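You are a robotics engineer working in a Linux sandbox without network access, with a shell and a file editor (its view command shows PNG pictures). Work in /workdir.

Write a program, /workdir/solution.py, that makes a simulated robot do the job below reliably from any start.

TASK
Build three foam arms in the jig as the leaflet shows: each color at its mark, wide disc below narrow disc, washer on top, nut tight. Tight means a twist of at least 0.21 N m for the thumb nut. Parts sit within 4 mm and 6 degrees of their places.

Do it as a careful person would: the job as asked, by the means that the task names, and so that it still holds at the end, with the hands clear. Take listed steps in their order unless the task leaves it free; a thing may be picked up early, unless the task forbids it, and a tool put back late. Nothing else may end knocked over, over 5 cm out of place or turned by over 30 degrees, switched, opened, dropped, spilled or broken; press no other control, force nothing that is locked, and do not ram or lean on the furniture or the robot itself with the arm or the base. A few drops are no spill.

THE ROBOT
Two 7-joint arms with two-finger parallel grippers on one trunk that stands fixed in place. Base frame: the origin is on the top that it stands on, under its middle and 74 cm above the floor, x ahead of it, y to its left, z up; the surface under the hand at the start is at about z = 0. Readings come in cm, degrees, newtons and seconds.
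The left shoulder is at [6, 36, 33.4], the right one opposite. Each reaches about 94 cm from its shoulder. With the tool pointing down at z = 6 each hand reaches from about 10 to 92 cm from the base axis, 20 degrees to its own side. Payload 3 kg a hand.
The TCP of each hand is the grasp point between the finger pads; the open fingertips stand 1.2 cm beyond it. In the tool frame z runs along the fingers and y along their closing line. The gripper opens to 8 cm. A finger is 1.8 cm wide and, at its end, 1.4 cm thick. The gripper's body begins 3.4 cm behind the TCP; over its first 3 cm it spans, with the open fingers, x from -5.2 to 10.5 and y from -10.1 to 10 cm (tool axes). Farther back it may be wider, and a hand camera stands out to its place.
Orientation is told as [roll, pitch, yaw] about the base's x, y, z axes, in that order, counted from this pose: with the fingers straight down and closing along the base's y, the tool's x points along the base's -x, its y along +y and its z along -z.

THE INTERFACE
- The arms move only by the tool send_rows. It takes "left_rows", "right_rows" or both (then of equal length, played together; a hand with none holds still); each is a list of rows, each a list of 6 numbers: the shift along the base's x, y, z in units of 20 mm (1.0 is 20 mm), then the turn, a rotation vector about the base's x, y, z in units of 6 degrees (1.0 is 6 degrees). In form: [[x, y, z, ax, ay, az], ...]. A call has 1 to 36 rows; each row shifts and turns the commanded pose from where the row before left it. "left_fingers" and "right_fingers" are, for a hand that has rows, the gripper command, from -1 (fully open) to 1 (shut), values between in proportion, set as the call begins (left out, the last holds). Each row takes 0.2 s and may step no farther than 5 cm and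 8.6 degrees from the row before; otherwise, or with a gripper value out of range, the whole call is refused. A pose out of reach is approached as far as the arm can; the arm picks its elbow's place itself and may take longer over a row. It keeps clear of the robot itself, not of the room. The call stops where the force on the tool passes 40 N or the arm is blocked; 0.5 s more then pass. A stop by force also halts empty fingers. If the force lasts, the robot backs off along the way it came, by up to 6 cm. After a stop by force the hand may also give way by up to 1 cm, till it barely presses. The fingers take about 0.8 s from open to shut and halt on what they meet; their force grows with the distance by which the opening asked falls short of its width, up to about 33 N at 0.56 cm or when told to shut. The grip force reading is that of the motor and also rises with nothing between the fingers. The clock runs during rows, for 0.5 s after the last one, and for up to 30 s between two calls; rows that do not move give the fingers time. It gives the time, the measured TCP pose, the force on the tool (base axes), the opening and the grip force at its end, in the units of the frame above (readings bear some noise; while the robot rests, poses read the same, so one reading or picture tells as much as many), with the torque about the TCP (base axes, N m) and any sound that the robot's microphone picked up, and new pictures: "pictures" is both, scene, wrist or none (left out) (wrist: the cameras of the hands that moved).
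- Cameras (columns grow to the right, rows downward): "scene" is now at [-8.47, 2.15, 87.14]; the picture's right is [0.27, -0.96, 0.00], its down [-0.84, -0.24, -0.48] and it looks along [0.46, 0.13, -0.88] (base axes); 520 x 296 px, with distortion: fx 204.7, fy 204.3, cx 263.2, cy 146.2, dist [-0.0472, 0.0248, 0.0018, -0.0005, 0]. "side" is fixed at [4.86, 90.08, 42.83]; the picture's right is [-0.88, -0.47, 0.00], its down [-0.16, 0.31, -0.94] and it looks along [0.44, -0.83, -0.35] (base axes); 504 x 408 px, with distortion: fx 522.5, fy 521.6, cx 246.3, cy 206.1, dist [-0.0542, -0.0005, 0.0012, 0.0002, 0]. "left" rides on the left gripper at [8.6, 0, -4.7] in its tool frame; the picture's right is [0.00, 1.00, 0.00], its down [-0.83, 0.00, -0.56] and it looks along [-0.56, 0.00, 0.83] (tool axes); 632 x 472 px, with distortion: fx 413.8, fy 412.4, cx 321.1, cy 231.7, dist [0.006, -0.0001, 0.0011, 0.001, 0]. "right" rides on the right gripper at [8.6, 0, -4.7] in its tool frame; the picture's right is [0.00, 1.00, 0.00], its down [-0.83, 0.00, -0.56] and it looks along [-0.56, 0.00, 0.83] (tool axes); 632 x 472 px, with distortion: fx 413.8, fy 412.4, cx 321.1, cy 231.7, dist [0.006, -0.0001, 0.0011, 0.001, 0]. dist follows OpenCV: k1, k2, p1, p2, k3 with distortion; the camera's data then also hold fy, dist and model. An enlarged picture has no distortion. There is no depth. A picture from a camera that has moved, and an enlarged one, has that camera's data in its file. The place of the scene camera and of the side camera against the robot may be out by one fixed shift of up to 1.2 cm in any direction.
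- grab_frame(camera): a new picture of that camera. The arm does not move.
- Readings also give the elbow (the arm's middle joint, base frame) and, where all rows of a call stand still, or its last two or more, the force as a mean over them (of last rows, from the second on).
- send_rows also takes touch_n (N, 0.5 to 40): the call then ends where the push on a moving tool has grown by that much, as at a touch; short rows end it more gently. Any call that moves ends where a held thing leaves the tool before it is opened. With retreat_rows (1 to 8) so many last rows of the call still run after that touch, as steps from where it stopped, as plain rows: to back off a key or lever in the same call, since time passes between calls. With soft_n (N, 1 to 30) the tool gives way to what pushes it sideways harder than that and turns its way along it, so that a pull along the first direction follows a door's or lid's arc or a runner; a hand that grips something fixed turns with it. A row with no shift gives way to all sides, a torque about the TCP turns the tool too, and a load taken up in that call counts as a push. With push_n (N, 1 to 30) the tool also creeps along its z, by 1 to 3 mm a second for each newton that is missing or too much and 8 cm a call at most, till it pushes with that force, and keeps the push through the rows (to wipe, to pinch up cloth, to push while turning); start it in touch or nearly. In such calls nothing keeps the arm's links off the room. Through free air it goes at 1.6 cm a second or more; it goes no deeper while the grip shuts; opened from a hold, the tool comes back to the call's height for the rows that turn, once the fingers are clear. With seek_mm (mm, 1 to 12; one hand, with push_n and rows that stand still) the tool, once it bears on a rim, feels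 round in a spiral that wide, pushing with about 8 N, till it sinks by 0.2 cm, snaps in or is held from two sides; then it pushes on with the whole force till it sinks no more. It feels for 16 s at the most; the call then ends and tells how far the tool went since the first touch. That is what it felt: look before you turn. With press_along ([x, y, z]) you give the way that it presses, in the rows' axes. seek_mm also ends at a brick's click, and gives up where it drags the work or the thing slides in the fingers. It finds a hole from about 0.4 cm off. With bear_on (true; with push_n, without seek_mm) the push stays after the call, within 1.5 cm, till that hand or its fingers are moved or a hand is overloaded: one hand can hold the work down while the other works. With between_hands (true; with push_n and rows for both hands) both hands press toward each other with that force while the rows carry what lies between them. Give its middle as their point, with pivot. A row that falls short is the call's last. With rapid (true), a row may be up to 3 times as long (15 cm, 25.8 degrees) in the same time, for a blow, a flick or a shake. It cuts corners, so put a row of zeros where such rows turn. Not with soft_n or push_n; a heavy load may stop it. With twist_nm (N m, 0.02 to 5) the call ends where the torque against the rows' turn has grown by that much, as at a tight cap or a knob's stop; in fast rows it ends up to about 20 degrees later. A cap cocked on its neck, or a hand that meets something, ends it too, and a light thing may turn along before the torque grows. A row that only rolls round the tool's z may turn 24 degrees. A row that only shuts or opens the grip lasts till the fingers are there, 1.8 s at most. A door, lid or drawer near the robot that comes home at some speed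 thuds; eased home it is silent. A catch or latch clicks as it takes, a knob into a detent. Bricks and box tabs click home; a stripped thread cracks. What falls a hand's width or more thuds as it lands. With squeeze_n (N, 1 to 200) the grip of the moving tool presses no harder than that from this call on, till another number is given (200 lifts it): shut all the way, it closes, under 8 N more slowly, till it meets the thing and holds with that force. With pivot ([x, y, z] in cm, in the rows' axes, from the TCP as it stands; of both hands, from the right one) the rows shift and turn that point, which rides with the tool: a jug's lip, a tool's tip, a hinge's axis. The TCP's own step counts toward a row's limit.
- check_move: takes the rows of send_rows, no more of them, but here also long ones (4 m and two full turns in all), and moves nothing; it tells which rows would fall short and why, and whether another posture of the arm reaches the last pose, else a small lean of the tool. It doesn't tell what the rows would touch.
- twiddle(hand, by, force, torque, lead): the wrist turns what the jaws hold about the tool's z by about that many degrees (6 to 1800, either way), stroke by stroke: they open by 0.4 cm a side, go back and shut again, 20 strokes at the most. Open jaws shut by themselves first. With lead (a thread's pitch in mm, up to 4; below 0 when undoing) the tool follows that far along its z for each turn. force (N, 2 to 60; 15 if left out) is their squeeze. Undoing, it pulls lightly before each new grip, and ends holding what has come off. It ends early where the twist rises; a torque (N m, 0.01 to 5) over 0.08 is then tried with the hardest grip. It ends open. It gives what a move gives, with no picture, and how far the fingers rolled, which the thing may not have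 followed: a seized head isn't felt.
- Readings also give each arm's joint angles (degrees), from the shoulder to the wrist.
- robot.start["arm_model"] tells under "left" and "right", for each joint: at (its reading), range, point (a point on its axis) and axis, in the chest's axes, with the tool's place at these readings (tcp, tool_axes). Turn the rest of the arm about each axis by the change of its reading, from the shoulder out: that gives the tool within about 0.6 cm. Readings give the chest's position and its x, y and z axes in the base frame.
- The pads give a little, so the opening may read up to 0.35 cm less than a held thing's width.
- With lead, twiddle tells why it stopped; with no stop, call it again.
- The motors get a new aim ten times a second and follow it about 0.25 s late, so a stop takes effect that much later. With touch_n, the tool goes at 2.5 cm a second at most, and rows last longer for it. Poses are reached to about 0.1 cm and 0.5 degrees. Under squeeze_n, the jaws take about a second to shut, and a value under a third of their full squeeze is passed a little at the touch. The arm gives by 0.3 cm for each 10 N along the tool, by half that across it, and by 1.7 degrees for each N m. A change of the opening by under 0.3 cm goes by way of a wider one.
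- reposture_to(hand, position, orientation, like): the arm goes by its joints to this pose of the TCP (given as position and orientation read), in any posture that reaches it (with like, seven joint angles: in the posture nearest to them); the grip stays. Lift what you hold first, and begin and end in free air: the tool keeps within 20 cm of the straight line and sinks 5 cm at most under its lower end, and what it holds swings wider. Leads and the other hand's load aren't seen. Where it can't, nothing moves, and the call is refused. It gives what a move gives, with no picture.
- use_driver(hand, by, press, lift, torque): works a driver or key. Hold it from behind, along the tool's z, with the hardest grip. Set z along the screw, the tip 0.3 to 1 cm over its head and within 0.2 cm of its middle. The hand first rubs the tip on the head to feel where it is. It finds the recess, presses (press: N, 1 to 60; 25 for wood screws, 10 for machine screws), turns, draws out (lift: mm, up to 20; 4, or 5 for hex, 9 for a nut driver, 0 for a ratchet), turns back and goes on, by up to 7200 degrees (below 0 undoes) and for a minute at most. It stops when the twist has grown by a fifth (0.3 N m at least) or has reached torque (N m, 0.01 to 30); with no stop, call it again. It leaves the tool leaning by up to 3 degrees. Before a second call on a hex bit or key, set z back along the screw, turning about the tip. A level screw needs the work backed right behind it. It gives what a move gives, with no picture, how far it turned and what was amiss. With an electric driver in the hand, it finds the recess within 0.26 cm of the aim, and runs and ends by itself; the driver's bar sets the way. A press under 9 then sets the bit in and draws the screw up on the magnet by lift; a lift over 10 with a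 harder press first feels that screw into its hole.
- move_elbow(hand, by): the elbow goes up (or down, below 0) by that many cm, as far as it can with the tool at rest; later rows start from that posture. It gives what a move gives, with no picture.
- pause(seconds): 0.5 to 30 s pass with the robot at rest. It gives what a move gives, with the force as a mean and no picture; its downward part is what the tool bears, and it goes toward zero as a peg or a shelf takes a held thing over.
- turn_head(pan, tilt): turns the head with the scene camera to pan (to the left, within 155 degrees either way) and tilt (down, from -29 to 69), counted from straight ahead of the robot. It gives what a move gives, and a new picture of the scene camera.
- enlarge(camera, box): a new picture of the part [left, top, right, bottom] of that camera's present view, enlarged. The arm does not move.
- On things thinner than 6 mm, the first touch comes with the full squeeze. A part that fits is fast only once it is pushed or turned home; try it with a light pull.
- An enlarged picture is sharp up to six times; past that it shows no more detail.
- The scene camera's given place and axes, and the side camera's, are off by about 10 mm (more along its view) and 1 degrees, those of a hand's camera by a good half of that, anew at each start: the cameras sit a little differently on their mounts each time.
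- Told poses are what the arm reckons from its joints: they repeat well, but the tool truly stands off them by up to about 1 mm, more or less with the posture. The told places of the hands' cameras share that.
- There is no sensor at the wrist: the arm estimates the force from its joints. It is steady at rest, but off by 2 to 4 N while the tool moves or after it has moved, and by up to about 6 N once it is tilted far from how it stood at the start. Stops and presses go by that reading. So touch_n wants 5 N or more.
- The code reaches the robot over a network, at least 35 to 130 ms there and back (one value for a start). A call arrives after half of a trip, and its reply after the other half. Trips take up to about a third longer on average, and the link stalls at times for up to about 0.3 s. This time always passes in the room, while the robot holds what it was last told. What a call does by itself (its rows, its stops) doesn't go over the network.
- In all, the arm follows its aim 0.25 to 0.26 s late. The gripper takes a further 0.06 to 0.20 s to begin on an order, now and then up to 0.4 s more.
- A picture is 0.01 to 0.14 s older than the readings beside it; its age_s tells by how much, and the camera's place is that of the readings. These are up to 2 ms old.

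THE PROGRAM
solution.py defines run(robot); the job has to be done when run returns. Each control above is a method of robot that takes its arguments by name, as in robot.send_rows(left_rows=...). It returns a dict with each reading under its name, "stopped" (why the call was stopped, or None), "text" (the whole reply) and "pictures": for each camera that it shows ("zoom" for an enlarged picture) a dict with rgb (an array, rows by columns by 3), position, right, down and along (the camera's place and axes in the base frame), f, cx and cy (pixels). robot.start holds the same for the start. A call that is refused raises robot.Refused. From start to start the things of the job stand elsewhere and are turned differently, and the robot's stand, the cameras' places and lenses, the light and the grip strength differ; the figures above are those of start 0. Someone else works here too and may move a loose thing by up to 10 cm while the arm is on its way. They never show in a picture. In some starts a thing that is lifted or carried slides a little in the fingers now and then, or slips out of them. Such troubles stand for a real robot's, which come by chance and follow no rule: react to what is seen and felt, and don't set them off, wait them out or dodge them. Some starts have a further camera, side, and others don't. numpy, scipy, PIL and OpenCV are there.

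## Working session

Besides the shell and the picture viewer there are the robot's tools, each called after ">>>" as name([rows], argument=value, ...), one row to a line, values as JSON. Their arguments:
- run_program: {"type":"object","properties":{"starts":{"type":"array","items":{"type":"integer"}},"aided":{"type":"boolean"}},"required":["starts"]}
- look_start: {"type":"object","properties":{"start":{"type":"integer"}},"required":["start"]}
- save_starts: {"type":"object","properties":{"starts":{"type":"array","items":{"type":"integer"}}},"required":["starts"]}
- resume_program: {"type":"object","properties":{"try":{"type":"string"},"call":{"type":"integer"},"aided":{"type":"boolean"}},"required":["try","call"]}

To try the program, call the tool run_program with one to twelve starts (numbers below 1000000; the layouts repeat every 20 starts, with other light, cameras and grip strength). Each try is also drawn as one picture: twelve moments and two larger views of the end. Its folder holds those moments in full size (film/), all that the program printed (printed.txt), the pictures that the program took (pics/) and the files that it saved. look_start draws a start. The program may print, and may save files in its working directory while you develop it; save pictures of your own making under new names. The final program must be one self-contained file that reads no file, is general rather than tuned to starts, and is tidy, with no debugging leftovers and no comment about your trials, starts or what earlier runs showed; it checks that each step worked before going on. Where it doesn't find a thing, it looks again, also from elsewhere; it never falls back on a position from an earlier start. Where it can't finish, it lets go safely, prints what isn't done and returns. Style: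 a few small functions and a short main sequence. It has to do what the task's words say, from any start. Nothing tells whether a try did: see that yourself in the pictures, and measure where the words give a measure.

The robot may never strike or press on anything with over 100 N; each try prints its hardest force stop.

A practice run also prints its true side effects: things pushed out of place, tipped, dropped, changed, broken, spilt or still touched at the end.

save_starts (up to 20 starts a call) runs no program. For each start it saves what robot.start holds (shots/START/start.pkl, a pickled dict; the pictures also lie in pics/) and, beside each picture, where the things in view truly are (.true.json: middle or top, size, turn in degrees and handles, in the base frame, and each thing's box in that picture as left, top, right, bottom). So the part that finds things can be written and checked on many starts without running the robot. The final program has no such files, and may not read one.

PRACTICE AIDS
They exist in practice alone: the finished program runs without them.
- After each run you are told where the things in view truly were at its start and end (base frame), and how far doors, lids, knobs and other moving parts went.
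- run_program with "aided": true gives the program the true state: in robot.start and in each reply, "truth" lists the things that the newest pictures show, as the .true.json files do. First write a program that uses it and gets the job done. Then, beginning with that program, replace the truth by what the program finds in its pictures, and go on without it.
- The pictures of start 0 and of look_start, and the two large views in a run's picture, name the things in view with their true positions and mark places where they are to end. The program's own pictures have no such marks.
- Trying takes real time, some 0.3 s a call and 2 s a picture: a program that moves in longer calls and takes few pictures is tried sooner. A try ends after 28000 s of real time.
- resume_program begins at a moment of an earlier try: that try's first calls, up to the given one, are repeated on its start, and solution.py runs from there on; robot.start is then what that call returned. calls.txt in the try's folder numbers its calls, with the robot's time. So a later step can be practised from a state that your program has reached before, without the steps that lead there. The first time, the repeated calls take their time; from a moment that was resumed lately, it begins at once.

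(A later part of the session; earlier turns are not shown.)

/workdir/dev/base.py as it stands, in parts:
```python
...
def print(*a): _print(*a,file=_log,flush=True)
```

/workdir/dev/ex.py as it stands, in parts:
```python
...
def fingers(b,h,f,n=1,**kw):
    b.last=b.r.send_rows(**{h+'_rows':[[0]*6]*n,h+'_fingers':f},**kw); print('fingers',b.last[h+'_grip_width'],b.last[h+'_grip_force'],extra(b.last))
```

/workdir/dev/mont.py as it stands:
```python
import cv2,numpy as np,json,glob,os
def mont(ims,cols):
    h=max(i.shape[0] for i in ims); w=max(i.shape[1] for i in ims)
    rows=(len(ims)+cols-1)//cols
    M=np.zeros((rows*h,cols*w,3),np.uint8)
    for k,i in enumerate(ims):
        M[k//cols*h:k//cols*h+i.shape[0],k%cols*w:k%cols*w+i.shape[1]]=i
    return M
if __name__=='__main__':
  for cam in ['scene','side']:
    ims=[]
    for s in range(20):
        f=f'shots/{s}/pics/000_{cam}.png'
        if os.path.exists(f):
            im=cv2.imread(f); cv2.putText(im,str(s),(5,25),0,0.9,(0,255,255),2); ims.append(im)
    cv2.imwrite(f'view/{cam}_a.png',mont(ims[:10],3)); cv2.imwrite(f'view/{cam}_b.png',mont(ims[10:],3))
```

View /workdir/view/over.png

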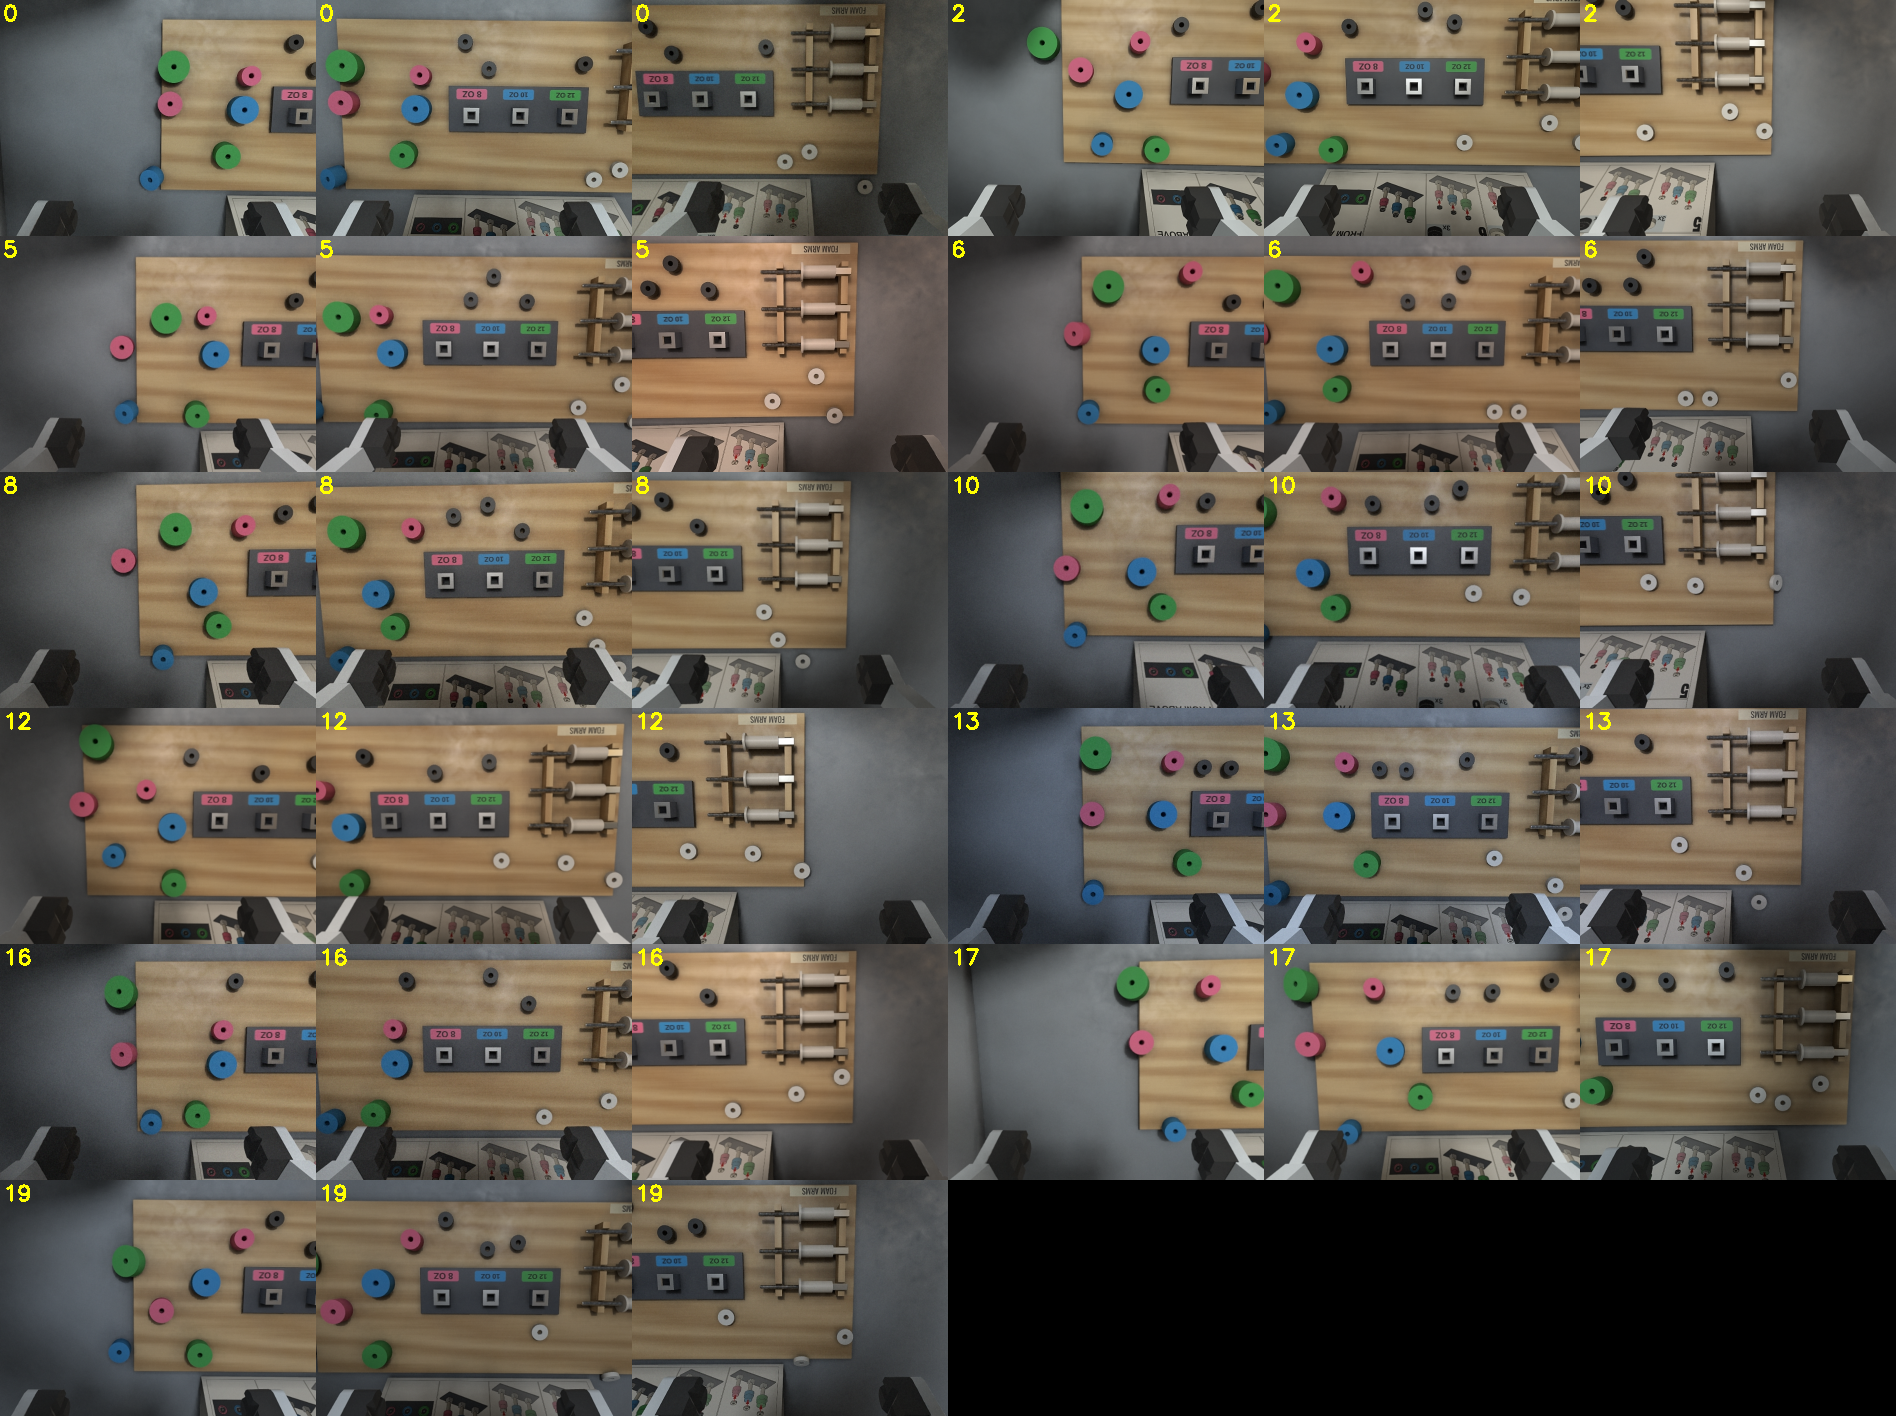

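```bash
cd /workdir; ls runs/010_start0/*.png runs/005_start0/*.png; python3 - <<'E'
import sys; sys.path.insert(0,'dev')
from mont import *
fs=['runs/010_start0/'+n+'.png' for n in ['g_wide_blue','h_wide_blue','g_narrow_green','h_narrow_green','g_washer','h_washer','g_nut','h_nut']]+['runs/005_start0/g0.png','runs/005_start0/h0.png']
cv2.imwrite('view/inhand.png',mont([cv2.resize(cv2.imread(f),None,fx=.7,fy=.7,interpolation=cv2.INTER_AREA) for f in fs],4))
E
```

```text
runs/005_start0/film.png
runs/005_start0/g0.png
runs/005_start0/g1.png
runs/005_start0/g2.png
runs/005_start0/h0.png
runs/005_start0/h1.png
runs/005_start0/h2.png
runs/010_start0/film.png
runs/010_start0/g_narrow_green.png
runs/010_start0/g_nut.png
runs/010_start0/g_washer.png
runs/010_start0/g_wide_blue.png
runs/010_start0/h_narrow_green.png
runs/010_start0/h_nut.png
runs/010_start0/h_washer.png
runs/010_start0/h_wide_blue.png
```

View /workdir/view/inhand.png

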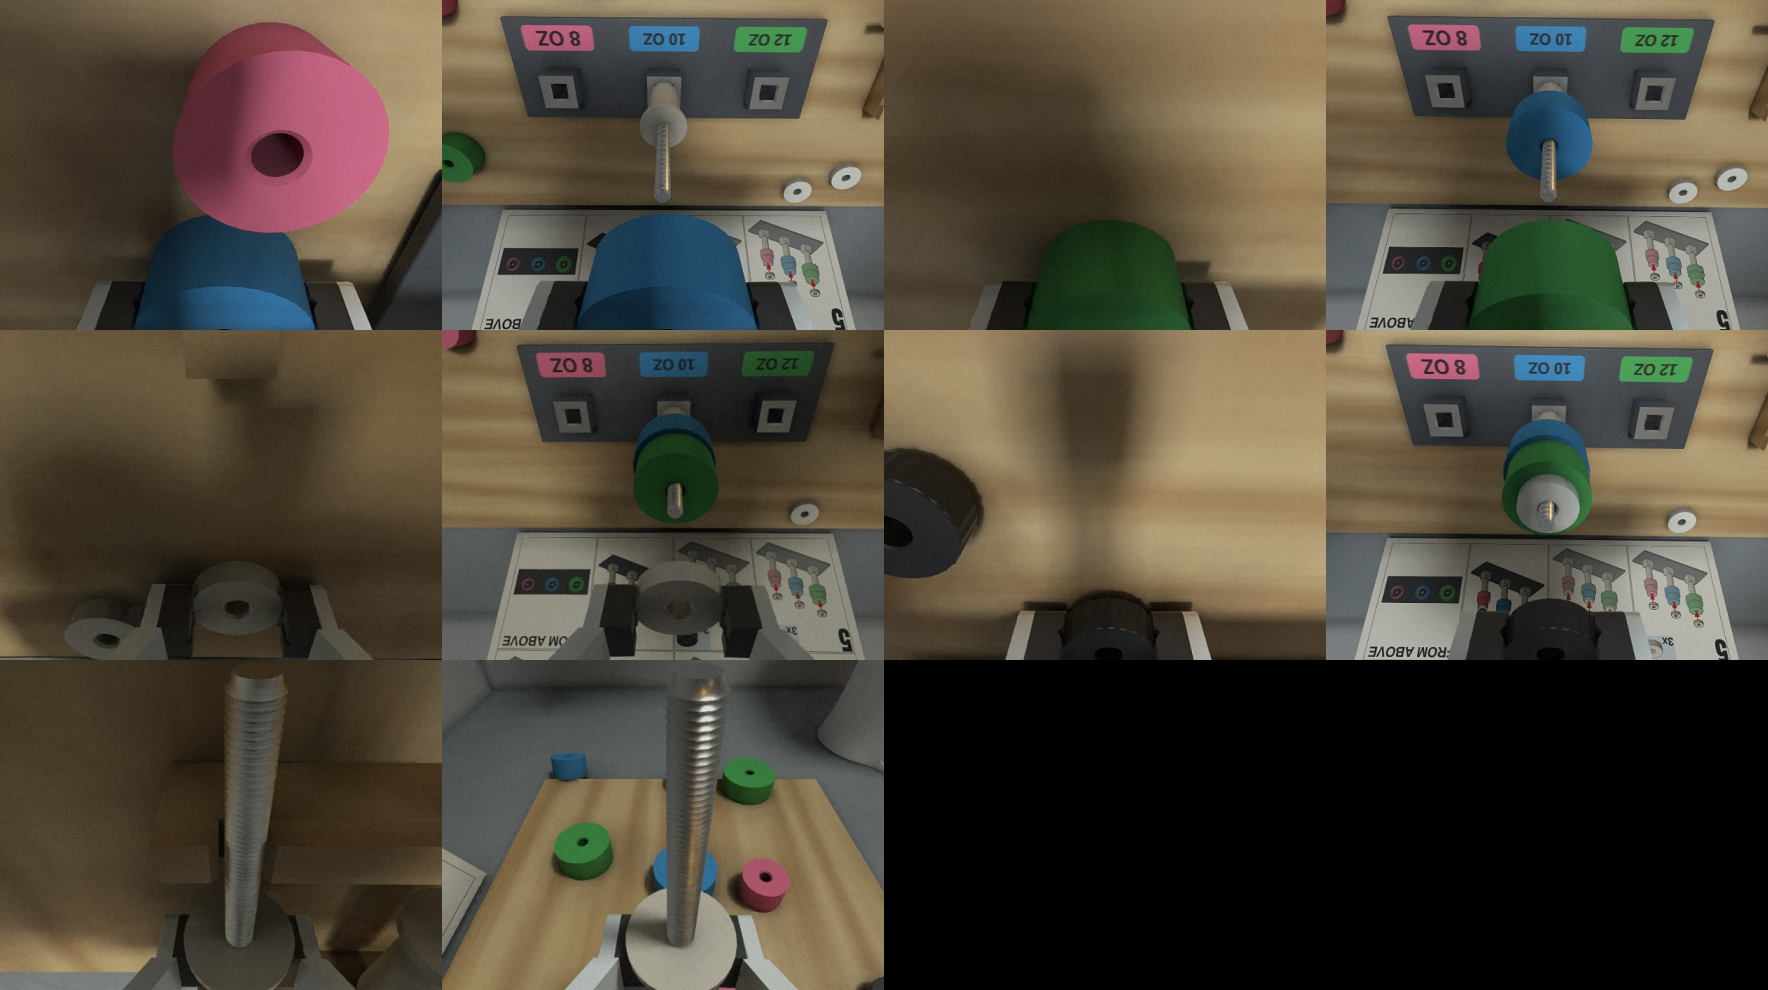

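```bash
mkdir -p /workdir/src; cd /workdir; cat > dev/data.py <<'E'
import pickle,cv2,numpy as np
S=[0,2,3,5,6,8,10,12,13,16,17,19]
def load(s):
    m=pickle.load(open(f'/workdir/runs/014_start{s}/meta.pkl','rb'))
    for x in m['meta']:
        x['pic']={**x['cam'],'rgb':cv2.imread(f"/workdir/runs/014_start{s}/{x['name']}.png")[...,::-1].copy()}
    return m
def proj(c,P):
    q=(np.array(P)-c['position'])@np.array([c['right'],c['down'],c['along']]).T
    return q[...,:2]/q[...,2:]*[c['f'],c['fy']]+[c['cx'],c['cy']]
E
cat > dev/t2.py <<'E'
from data import *
np.set_printoptions(precision=2,suppress=True,linewidth=220)
def uv(c): c=np.log(c+6.); return np.array([c[0]-c[1],c[2]-c[1]])
for s in S:
    m=load(s); jx,jy=m['jig']
    for x in m['meta']:
        if x['tag']!='over' or x['name']=='p00': continue
        im=x['pic']['rgb']; c=x['cam']
        def samp(P):
            p=np.round(proj(c,P)).astype(int); p=p[(p[:,0]>0)&(p[:,0]<631)&(p[:,1]>0)&(p[:,1]<350)]
            return np.median(im[p[:,1],p[:,0]],0) if len(p)>5 else None
        g=np.array([[a,b,0] for a in np.linspace(-1,1,9) for b in np.linspace(-1,1,9)])
        wood=samp(g*[13,25,0]+[jx,jy,1.2]); out={'plate':samp(g*[3,12,0]+[jx+1,jy,2]),'table':samp(g*[12,4,0]+[jx,jy+42,0])}
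        for t in m['truth']:
            n=t['name'].replace('wide ','').replace('narrow ','').split()[0 if 'disc' in t['name'] else 1]
            if n=='arm': continue
            v=samp(g*[.5,.5,0]*min(t['size'][:2])*.6+t['centre']+[0,0,t['size'][2]/2 if n!='spindle' else 0]+([0,2,0] if n=='spindle' else [0,0,0]))
            if v is not None: out[n]=v
        print(s,x['hand'][0],'wood',wood.astype(int),uv(wood),' '.join(f"{k[:4]}{uv(v)}{v.mean()/wood.mean():.2f}" for k,v in sorted(out.items()) if v is not None),c['dist'][:2])
E
cd dev; python3 t2.py
```

```text
0 r wood [142 121  91] [ 0.15 -0.27] blue[-0.75  0.36]0.68 gree[-0.75 -0.6 ]0.72 nut[-0.03  0.02]0.69 pink[0.63 0.24]1.09 plat[-0.08  0.02]0.61 wash[ 0.01 -0.05]1.12 [ 0.01 -0.  ]
0 l wood [120 102  72] [ 0.15 -0.32] nut[ 0.12 -0.34]0.84 plat[-0.03 -0.02]0.58 spin[ 0.05 -0.1 ]1.16 tabl[-0.01 -0.07]0.69 wash[ 0.   -0.08]1.42 [ 0.01 -0.  ]
2 r wood [142 121  86] [ 0.15 -0.32] blue[-0.72  0.3 ]0.77 gree[-0.72 -0.64]0.72 nut[-0.02 -0.03]0.51 pink[0.65 0.2 ]1.12 plat[-0.04  0.01]0.66 spin[ 0.03 -0.09]1.29 wash[ 0.   -0.05]1.46 [ 0.01 -0.  ]
2 l wood [161 132  98] [ 0.19 -0.29] nut[ 0.   -0.03]0.46 plat[-0.01  0.02]0.57 spin[ 0.04 -0.09]1.32 tabl[ 0.   -0.02]0.81 wash[ 0.02 -0.06]1.47 [ 0.01 -0.  ]
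3 r wood [118 103  79] [ 0.13 -0.25] blue[-0.74  0.37]1.02 gree[-0.74 -0.55]0.63 nut[-0.03  0.04]0.62 pink[0.65 0.28]1.18 plat[-0.04  0.11]0.65 spin[ 0.01 -0.02]1.34 wash[0.   0.01]1.30 [ 0.01 -0.  ]
3 l wood [129 111  88] [ 0.14 -0.22] nut[-0.04  0.05]0.48 plat[-0.05  0.1 ]0.57 spin[ 0.02 -0.03]1.29 tabl[-0.04  0.06]0.83 wash[-0.01  0.  ]1.41 [ 0.01 -0.  ]
5 r wood [144 117  86] [ 0.2  -0.29] blue[-0.68  0.32]0.94 gree[-0.68 -0.62]0.64 nut[ 0.01 -0.02]0.71 pink[0.68 0.22]1.14 plat[0.   0.04]0.61 spin[ 0.06 -0.07]1.30 wash[ 0.04 -0.05]1.39 [ 0.01 -0.  ]
5 l wood [168 124  87] [ 0.29 -0.33] nut[ 0.1  -0.05]0.41 plat[0.09 0.  ]0.59 spin[ 0.15 -0.12]1.34 tabl[ 0.1  -0.05]0.77 wash[ 0.12 -0.08]1.45 [ 0.01 -0.  ]
6 r wood [137 106  76] [ 0.24 -0.31] blue[-0.67  0.31]0.68 gree[-0.65 -0.64]0.71 nut[ 0.06 -0.03]0.69 pink[0.73 0.2 ]1.08 plat[0.04 0.03]0.62 spin[ 0.09 -0.1 ]1.37 wash[ 0.06 -0.06]1.49 [ 0.01 -0.  ]
6 l wood [126 105  80] [ 0.17 -0.25] nut[0. 0.]0.41 plat[-0.03  0.06]0.59 spin[ 0.04 -0.07]1.26 tabl[-0.02  0.03]0.85 wash[ 0.01 -0.03]1.49 [ 0.01 -0.  ]
8 r wood [137 111  80] [ 0.2  -0.31] blue[-0.69  0.31]0.91 gree[-0.69 -0.63]0.69 nut[ 0.01 -0.04]0.71 pink[0.68 0.2 ]1.15 plat[0.   0.03]0.64 wash[ 0.03 -0.07]1.48 [ 0.01 -0.  ]
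8 l wood [133 110  79] [ 0.18 -0.31] nut[0.   0.01]0.44 plat[-0.03  0.04]0.63 spin[ 0.04 -0.07]1.36 tabl[-0.01  0.  ]0.66 wash[ 0.01 -0.04]1.57 [ 0.01 -0.  ]
10 r wood [126 106  81] [ 0.16 -0.25] blue[-0.74  0.37]0.92 gree[-0.74 -0.57]0.72 nut[0.   0.05]0.57 pink[0.64 0.25]1.08 plat[-0.03  0.08]0.65 spin[ 0.04 -0.04]0.89 wash[0. 0.]1.50 [ 0.01 -0.  ]
10 l wood [129 108  83] [ 0.17 -0.25] nut[-0.02  0.04]0.42 plat[-0.03  0.09]0.58 spin[ 0.03 -0.05]1.29 tabl[-0.01  0.04]0.83 wash[ 0.01 -0.01]1.56 [ 0.01 -0.  ]
12 r wood [140 113  80] [ 0.2  -0.33] blue[-0.65  0.29]0.95 gree[-0.66 -0.64]0.63 nut[ 0.03 -0.03]0.48 pink[0.72 0.2 ]1.07 plat[0.03 0.01]0.63 spin[ 0.08 -0.11]1.37 tabl[ 0.01 -0.01]0.95 wash[ 0.04 -0.06]1.52 [ 0.01 -0.  ]
12 l wood [141 116  86] [ 0.18 -0.29] nut[0.   0.02]0.48 plat[-0.03  0.05]0.57 spin[ 0.05 -0.08]1.37 tabl[-0.03  0.02]1.01 wash[ 0.01 -0.03]1.49 [ 0.01 -0.  ]
13 r wood [125 110  90] [ 0.12 -0.19] blue[-0.79  0.42]0.97 gree[-0.79 -0.5 ]0.74 nut[-0.07  0.09]0.61 pink[0.61 0.33]1.10 plat[-0.09  0.14]0.63 wash[-0.06  0.06]1.57 [ 0.01 -0.  ]
13 l wood [132 112  90] [ 0.16 -0.21] nut[-0.01  0.05]0.41 plat[-0.01  0.11]0.60 spin[ 0.04 -0.02]1.19 tabl[-0.01  0.06]0.74 wash[0.   0.02]1.50 [ 0.01 -0.  ]
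16 r wood [130 109  81] [ 0.17 -0.28] blue[-0.73  0.36]0.62 gree[-0.74 -0.59]0.60 nut[0.   0.04]0.47 pink[0.67 0.25]1.05 plat[-0.03  0.05]0.62 wash[ 0.   -0.02]1.50 [ 0.01 -0.  ]
16 l wood [148 119  86] [ 0.2  -0.31] nut[ 0.03 -0.03]0.52 plat[0.01 0.01]0.63 spin[ 0.08 -0.09]1.34 tabl[ 0.02 -0.02]0.70 wash[ 0.05 -0.06]1.47 [ 0.01 -0.  ]
17 r wood [157 133  98] [ 0.16 -0.29] blue[-0.71  0.32]0.90 gree[-0.71 -0.6 ]0.70 nut[-0.01 -0.02]0.72 pink[0.66 0.22]1.04 plat[-0.04  0.02]0.58 wash[ 0.01 -0.04]1.33 [ 0.01 -0.  ]
17 l wood [105 100  76] [ 0.05 -0.26] gree[-0.77 -0.58]0.86 nut[-0.05  0.05]0.62 plat[-0.09  0.08]0.72 spin[ 0.   -0.06]0.89 tabl[-0.06  0.03]0.87 wash[-0.03 -0.02]1.35 [ 0.01 -0.  ]
19 r wood [111  94  73] [ 0.16 -0.24] blue[-0.75  0.38]0.94 gree[-0.75 -0.56]0.66 nut[-0.03  0.03]0.67 pink[0.65 0.25]1.11 plat[-0.07  0.08]0.61 wash[-0.02  0.  ]1.51 [ 0.01 -0.  ]
19 l wood [109  92  72] [ 0.16 -0.23] nut[-0.04  0.04]0.46 plat[-0.07  0.08]0.58 spin[ 0.02 -0.05]1.39 tabl[-0.04  0.04]0.89 wash[-0.03 -0.01]1.57 [ 0.01 -0.  ]
```

```bash
cd /workdir; cat > src/a_base.py <<'E'
"""Builds three foam arms in the jig: spindles, wide discs, narrow discs, washers, nuts.

Lengths are in cm and angles in degrees. A pose is a position and a matrix of axes.
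"""
import itertools
from dataclasses import dataclass

import cv2
import numpy as np
from scipy.ndimage import gaussian_filter1d, maximum_filter
from scipy.spatial.transform import Rotation

X, Y, UP = np.eye(3)
TOOL_DOWN = np.diag([-1.0, 1.0, -1.0])

# The kit. Heights count from the table; a spindle's stations count from its middle.
BOARD_TOP, PLATE_TOP, SOCKET_TOP = 1.2, 2.0, 4.4
SOCKET_PITCH = 9.0
ROUND = {  # kind: radius, height
    'wide green disc': (2.9, 2.5), 'narrow green disc': (2.4, 2.5),
    'wide blue disc': (2.6, 2.5), 'narrow blue disc': (2.1, 2.5),
    'wide pink disc': (2.3, 2.5), 'narrow pink disc': (1.8, 2.5),
    'washer': (1.5, 0.8), 'nut': (1.38, 1.4),
}
CHROMA = {'green': (-0.72, -0.59), 'blue': (-0.72, 0.34), 'pink': (0.66, 0.24),
          'wood': (0.17, -0.28), 'grey': (0.0, 0.0)}
COLOURS = ('green', 'blue', 'pink')


# ---------------------------------------------------------------- geometry

def unit(v):
    return v / np.maximum(np.linalg.norm(v, axis=-1, keepdims=True), 1e-9)


def turn(vector):
    """The matrix of a rotation vector."""
    return Rotation.from_rotvec(vector, degrees=True).as_matrix()


def turn_of(matrix):
    """The rotation vector of a matrix."""
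    return Rotation.from_matrix(matrix).as_rotvec(degrees=True)


def angle(a, b):
    return np.degrees(np.arccos(np.clip(unit(a) @ unit(b), -1, 1)))


def swing(a, b):
    """The least rotation that takes direction a to direction b."""
    return turn(unit(np.cross(a, b)) * angle(a, b))


def pointing_down(yaw, pitch=0.0):
    """Tool axes; a positive pitch raises the camera's side of the hand."""
    return turn(UP * yaw) @ turn(Y * pitch) @ TOOL_DOWN

E
cat > src/b_vision.py <<'E'

# ---------------------------------------------------------------- pictures and edge fits

class View:
    """A picture with its camera. `mount` corrects the told camera pose, in camera axes."""

    def __init__(self, picture, mount, cast):
        self.rgb = np.float32(picture['rgb'])
        self.told = (np.array(picture['position'], float),
                     np.array([picture['right'], picture['down'], picture['along']], float).T)
        self.focal = np.array([picture['f'], picture.get('fy', picture['f'])])
        self.middle = np.array([picture['cx'], picture['cy']])
        self.dist = picture.get('dist', np.zeros(5))
        self.cast = cast
        self.hidden = np.zeros(self.rgb.shape[:2], np.uint8)
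        self.set_mount(mount)

    def set_mount(self, mount):
        place, axes = self.told
        self.eye, self.axes = place + axes @ mount[:3], axes @ turn(mount[3:6])

    def project(self, points):
        local = (points - self.eye) @ self.axes
        flat = np.clip(local[..., :2] / np.maximum(local[..., 2:], 0.1), -3, 3)
        x, y = flat[..., 0], flat[..., 1]
        k1, k2, p1, p2 = self.dist[:4]
        r2 = np.minimum(x * x + y * y, 1.5)
        gain = 1 + r2 * (k1 + r2 * k2) + 2 * (p1 * y + p2 * x)
        return np.stack([x * gain + p2 * r2, y * gain + p1 * r2], -1) * self.focal + self.middle

    def scale(self, point):
        """Pixels per cm at a point."""
        return self.focal[0] / max((point - self.eye) @ self.axes[:, 2], 1.0)

    def shows(self, pixels):
        """Which pixels lie in the picture and not behind the fingers."""
        column, row = np.moveaxis(np.int32(np.round(pixels)), -1, 0)
        height, width = self.hidden.shape
        inside = (column > 1) & (column < width - 2) & (row > 1) & (row < height - 2)
        return inside & (self.hidden[row * inside, column * inside] == 0)

    def sample(self, pixels, image=None):
        grid = np.float32(pixels).reshape(-1, pixels.shape[-2], 2)
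        image = self.rgb if image is None else image
        values = cv2.remap(image, grid, None, cv2.INTER_LINEAR, borderMode=cv2.BORDER_REPLICATE)
        return values.reshape(pixels.shape[:-1] + image.shape[2:])

    def chroma(self, rgb):
        """Log red and log blue against green, less the camera's colour cast."""
        log = np.log(rgb + 6)
        return log[..., [0, 2]] - log[..., 1:2] - self.cast


CONTRAST = np.float32([[0.33, 0.34, 0.33], [0.9, -0.9, 0], [0, -0.9, 0.9]]).T


def edge_profiles(view, pixels, normals, reach):
    """Edge strength at steps of half a pixel across an outline."""
    steps = np.arange(-np.ceil(reach) - 3, np.ceil(reach) + 3.1, 0.5)
    tangents = normals[:, ::-1] * [1, -1]
    across = pixels[:, None] + steps[:, None] * normals[:, None]
    rgb = np.mean([view.sample(across + side * tangents[:, None]) for side in (-1.5, 0, 1.5)], 0)
    slope = gaussian_filter1d(rgb @ CONTRAST, 2.0, axis=1, order=1, mode='nearest')
    return steps, 2 * np.linalg.norm(slope, axis=2) / (rgb.mean((1, 2))[:, None] + 15)


def find_edges(view, points, tangents, reach):
    """For outline points: the pixel of the edge next to each, its normal and its strength."""
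    pixels = view.project(points)
    normals = unit(view.project(points + 0.01 * tangents) - pixels)[:, ::-1] * [1, -1]
    reach = max(reach * view.scale(points.mean(0)), 1.5)
    steps, strength = edge_profiles(view, pixels, normals, reach)
    before, here, after = strength[:, :-2], strength[:, 1:-1], strength[:, 2:]
    steps = steps[1:-1]
    peaks = (here >= before) & (here > after) & (np.abs(steps) <= reach)
    merit = peaks * np.sqrt(here) * np.exp(-0.7 * (steps / reach) ** 2)
    best = np.arange(len(points)), merit.argmax(1)
    bend = np.minimum(before[best] - 2 * here[best] + after[best], -1e-9)
    offset = steps[best[1]] + np.clip(0.25 * (before[best] - after[best]) / bend, -0.25, 0.25)
    found = pixels + offset[:, None] * normals
    return found, normals, here[best] * peaks[best] * view.shows(found)


def fit(views, outline, guess, spread, reaches):
    """Moves a model until its outline lies on the pictures' edges.

    outline(values, view) gives points, tangents and which of them face the camera. `spread`
    is how far each value may be from the guess, `reaches` how far each pass seeks edges.
    Returns the values and, for each view, the share of the outline that lies on an edge.
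    """
    guess, spread = np.array(guess, float), np.array(spread, float)
    values, nudges = guess.copy(), np.diag(spread * 1e-3)
    for reach in reaches:
        slopes, misses, weights, slacks, shares = [], [], [], [], []
        for view in views:
            points, tangents, facing = outline(values, view)
            pixels = view.project(points)
            use = facing & view.shows(pixels)
            if use.sum() < 8:
                shares.append(0.0)
                continue
            found, normals, strength = find_edges(view, points[use], tangents[use], reach)
            scale = view.scale(points[use].mean(0))
            moved = [view.project(outline(values + nudge, view)[0][use]) for nudge in nudges]
            slopes.append(((moved - pixels[use]) * normals).sum(2).T * 1e3)
            misses.append(((found - pixels[use]) * normals).sum(1))
            weights.append(np.clip(strength / 0.06, 0, 1) ** 2)
            slacks.append(np.full(use.sum(), max(0.3 * reach * scale, 0.6)))
            shares.append(np.mean(weights[-1] * (np.abs(misses[-1]) < 0.7 + 0.025 * scale)))
        if not slopes:
            break
        slope, miss, weight, slack = map(np.concatenate, (slopes, misses, weights, slacks))
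        step = np.zeros(len(values))
        for _ in range(6):
            trust = weight / (1 + ((miss - slope @ step) / slack) ** 2) ** 2 / (2 * slack) ** 2
            step = np.linalg.solve(slope.T * trust @ slope + np.eye(len(values)),
                                   slope.T * trust @ miss + (guess - values) / spread)
        values = values + step * spread
    return values, shares


def segment(start, end, count):
    """Points and tangents along a straight edge, short of its ends."""
    start, end = np.array(start, float), np.array(end, float)
    points = start + np.linspace(0.1, 0.9, count)[:, None] * (end - start)
    return points, np.tile(unit(end - start), (count, 1))


def rectangle(x, y, z, half_x, half_y, count):
    corners = [(x + a * half_x, y + b * half_y, z) for a, b in ((1, 1), (-1, 1), (-1, -1), (1, -1))]
    return [segment(corners[i - 1], corners[i], count) for i in range(4)]


def joined(pieces):
    return tuple(map(np.concatenate, zip(*pieces)))


def ground_plan(view, middle, half_x, half_y, step, yaw=0.0):
    """Grid points on a level plane, and the picture's colour at each."""
    along_x, along_y = np.meshgrid(np.arange(-half_x, half_x + 1e-6, step),
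                                   np.arange(-half_y, half_y + 1e-6, step), indexing='ij')
    points = middle + np.dstack([along_x, along_y, 0 * along_x]) @ turn(UP * yaw).T
    return points, view.sample(view.project(points))

E
cat > dev/t3.py <<'E'
from data import *
import time
exec(open('../src/a_base.py').read()+open('../src/b_vision.py').read())
np.set_printoptions(precision=3,suppress=True,linewidth=220)
# measure jig dimensions with the jig at its true pose
def jig_edges(d):
    so,hole,pz,px,phx,phy,lx,lhx,lhy,sz=d
    P=[]
    for y in (-9,0,9):
        P+=rectangle(0,y,sz,so,so,10)+rectangle(lx,y,pz,lhx,lhy,10)
    P+=rectangle(px,0,pz,phx,phy,20)
    return joined(P)
for s in S[:8]:
    m=load(s); jx,jy=m['jig']
    for h in('right','left'):
        V=[View(x['pic'],np.zeros(6),np.zeros(2)) for x in m['meta'] if x['hand']==h and (x['tag']=='cal' or x['name']=='p01')]
        def outline(v,view):
            view.set_mount(v[:6]); p,t=jig_edges(v[9:]); R=turn(UP*v[8])
            return p@R.T+[v[6],v[7],0],t@R.T,np.ones(len(p),bool)
        d0=[1.4,.7,2.0,-1,4.5,13.5,-3.5,1,2.9,4.4]
        t=time.time()
        v,sh=fit(V,outline,np.r_[np.zeros(6),jx+1,jy,0,d0],[.5]*3+[.6]*3+[1,1,1]+[.1]*10,[1,1,.7,.7,.4,.4,.2,.2,.1,.1,.05])
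        print(s,h[0],v[:6],v[6:9]-[jx+1,jy,0],v[9:],np.round(sh,2),round(time.time()-t,1))
E
cd dev; python3 t3.py
```

```text
0 r [-0.034 -0.561  0.02   0.165  0.114 -0.642] [-0.032 -0.043 -0.005] [ 1.436  0.7    2.093 -1.024  4.481 13.446 -3.894  1.008  2.963  4.487] [0.94 0.93 0.95 0.92 0.95 0.98] 1.6
0 l [-0.349 -0.139 -0.794 -0.66  -0.504 -0.046] [ 0.042  0.014 -0.011] [ 1.44   0.7    2.064 -1.004  4.462 13.437 -3.899  1.011  2.965  4.455] [0.99 0.99 0.99 0.99 0.94] 1.7
2 r [ 0.518 -0.127 -0.589 -0.133 -0.883 -0.468] [0.109 0.065 0.061] [ 1.437  0.7    2.08  -1.017  4.462 13.461 -3.905  1.01   2.952  4.487] [1.   1.   0.94 0.99 0.98 0.97] 1.1
2 l [ 0.136 -0.253  0.026  0.006  0.698  0.276] [ 0.002  0.024 -0.327] [ 1.441  0.7    2.072 -1.01   4.47  13.448 -3.905  1.01   2.969  4.478] [0.92 0.94 0.99 0.96 0.96] 0.8
3 r [-0.21   0.337 -0.642 -0.015  0.794 -0.094] [0.001 0.149 0.096] [ 1.451  0.7    2.062 -1.014  4.464 13.409 -3.896  1.02   2.968  4.436] [0.94 0.88 0.96 0.87 0.85 0.97] 1.0
3 l [ 0.365  0.319 -0.463 -0.065  0.259  0.451] [0.032 0.054 0.054] [ 1.446  0.7    2.081 -1.014  4.462 13.429 -3.622  0.729  2.97   4.458] [0.81 0.92 0.93 0.92 0.89] 0.8
5 r [-0.008 -0.144 -1.221 -0.171  0.383 -0.47 ] [-0.023  0.038  0.354] [ 1.441  0.7    2.126 -1.015  4.465 13.444 -3.911  1.013  2.964  4.518] [0.94 0.99 0.95 0.98 0.95 0.95] 1.0
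5 l [-0.63  -0.418  0.385 -0.01   0.467  0.196] [0.007 0.013 0.309] [ 1.435  0.7    2.076 -1.017  4.456 13.425 -3.9    1.007  2.958  4.456] [0.98 0.96 0.99 0.94 0.98] 0.8
6 r [ 0.223 -0.164 -0.843  0.211  0.432  0.199] [-0.01   0.01  -0.213] [ 1.443  0.7    2.087 -1.019  4.465 13.433 -3.909  1.014  2.965  4.477] [0.94 0.99 1.   1.   0.96 0.97] 0.9
6 l [ 0.663  0.509 -0.546 -0.024 -0.675 -0.169] [ 0.012  0.056 -0.202] [ 1.438  0.7    2.05  -1.016  4.461 13.438 -3.619  0.722  2.966  4.436] [0.94 0.94 0.93 0.93 0.92] 0.8
8 r [-0.004  0.449  0.104 -0.454 -0.393  0.666] [0.017 0.034 0.083] [ 1.439  0.7    2.088 -1.012  4.459 13.444 -3.621  0.727  2.967  4.479] [0.93 0.92 0.94 0.93 0.94 0.92] 0.9
8 l [ 0.372 -0.252 -1.216 -0.351  0.63  -0.574] [ 0.035 -0.034  0.497] [ 1.443  0.7    2.057 -1.018  4.461 13.433 -3.907  1.011  2.966  4.433] [1.   0.99 0.97 0.97 0.96] 0.8
10 r [-0.169  0.011  0.896 -0.144 -0.931  0.012] [-0.023  0.119 -0.011] [ 1.442  0.7    2.011 -1.017  4.46  13.433 -3.619  0.727  2.969  4.4  ] [0.95 0.64 0.89 0.92 0.88 0.91] 0.9
10 l [ 0.025  0.019  0.176 -0.38   0.634  0.049] [0.025 0.054 0.294] [ 1.44   0.7    2.003 -1.019  4.472 13.422 -3.627  0.725  2.966  4.38 ] [0.93 0.91 0.78 0.91 0.92] 0.8
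12 r [ 0.356 -0.037 -0.065  0.052 -0.278  0.071] [-0.011  0.005  0.013] [ 1.444  0.7    2.122 -1.015  4.466 13.443 -3.907  1.015  2.968  4.513] [0.94 0.98 0.98 1.   0.99 0.97] 1.0
12 l [ 0.029 -0.133  0.385 -0.222 -0.363  0.128] [-0.004 -0.016 -0.046] [ 1.44   0.7    2.03  -1.007  4.459 13.434 -3.616  0.725  2.966  4.415] [0.93 0.91 0.92 0.89 0.91] 0.8
```

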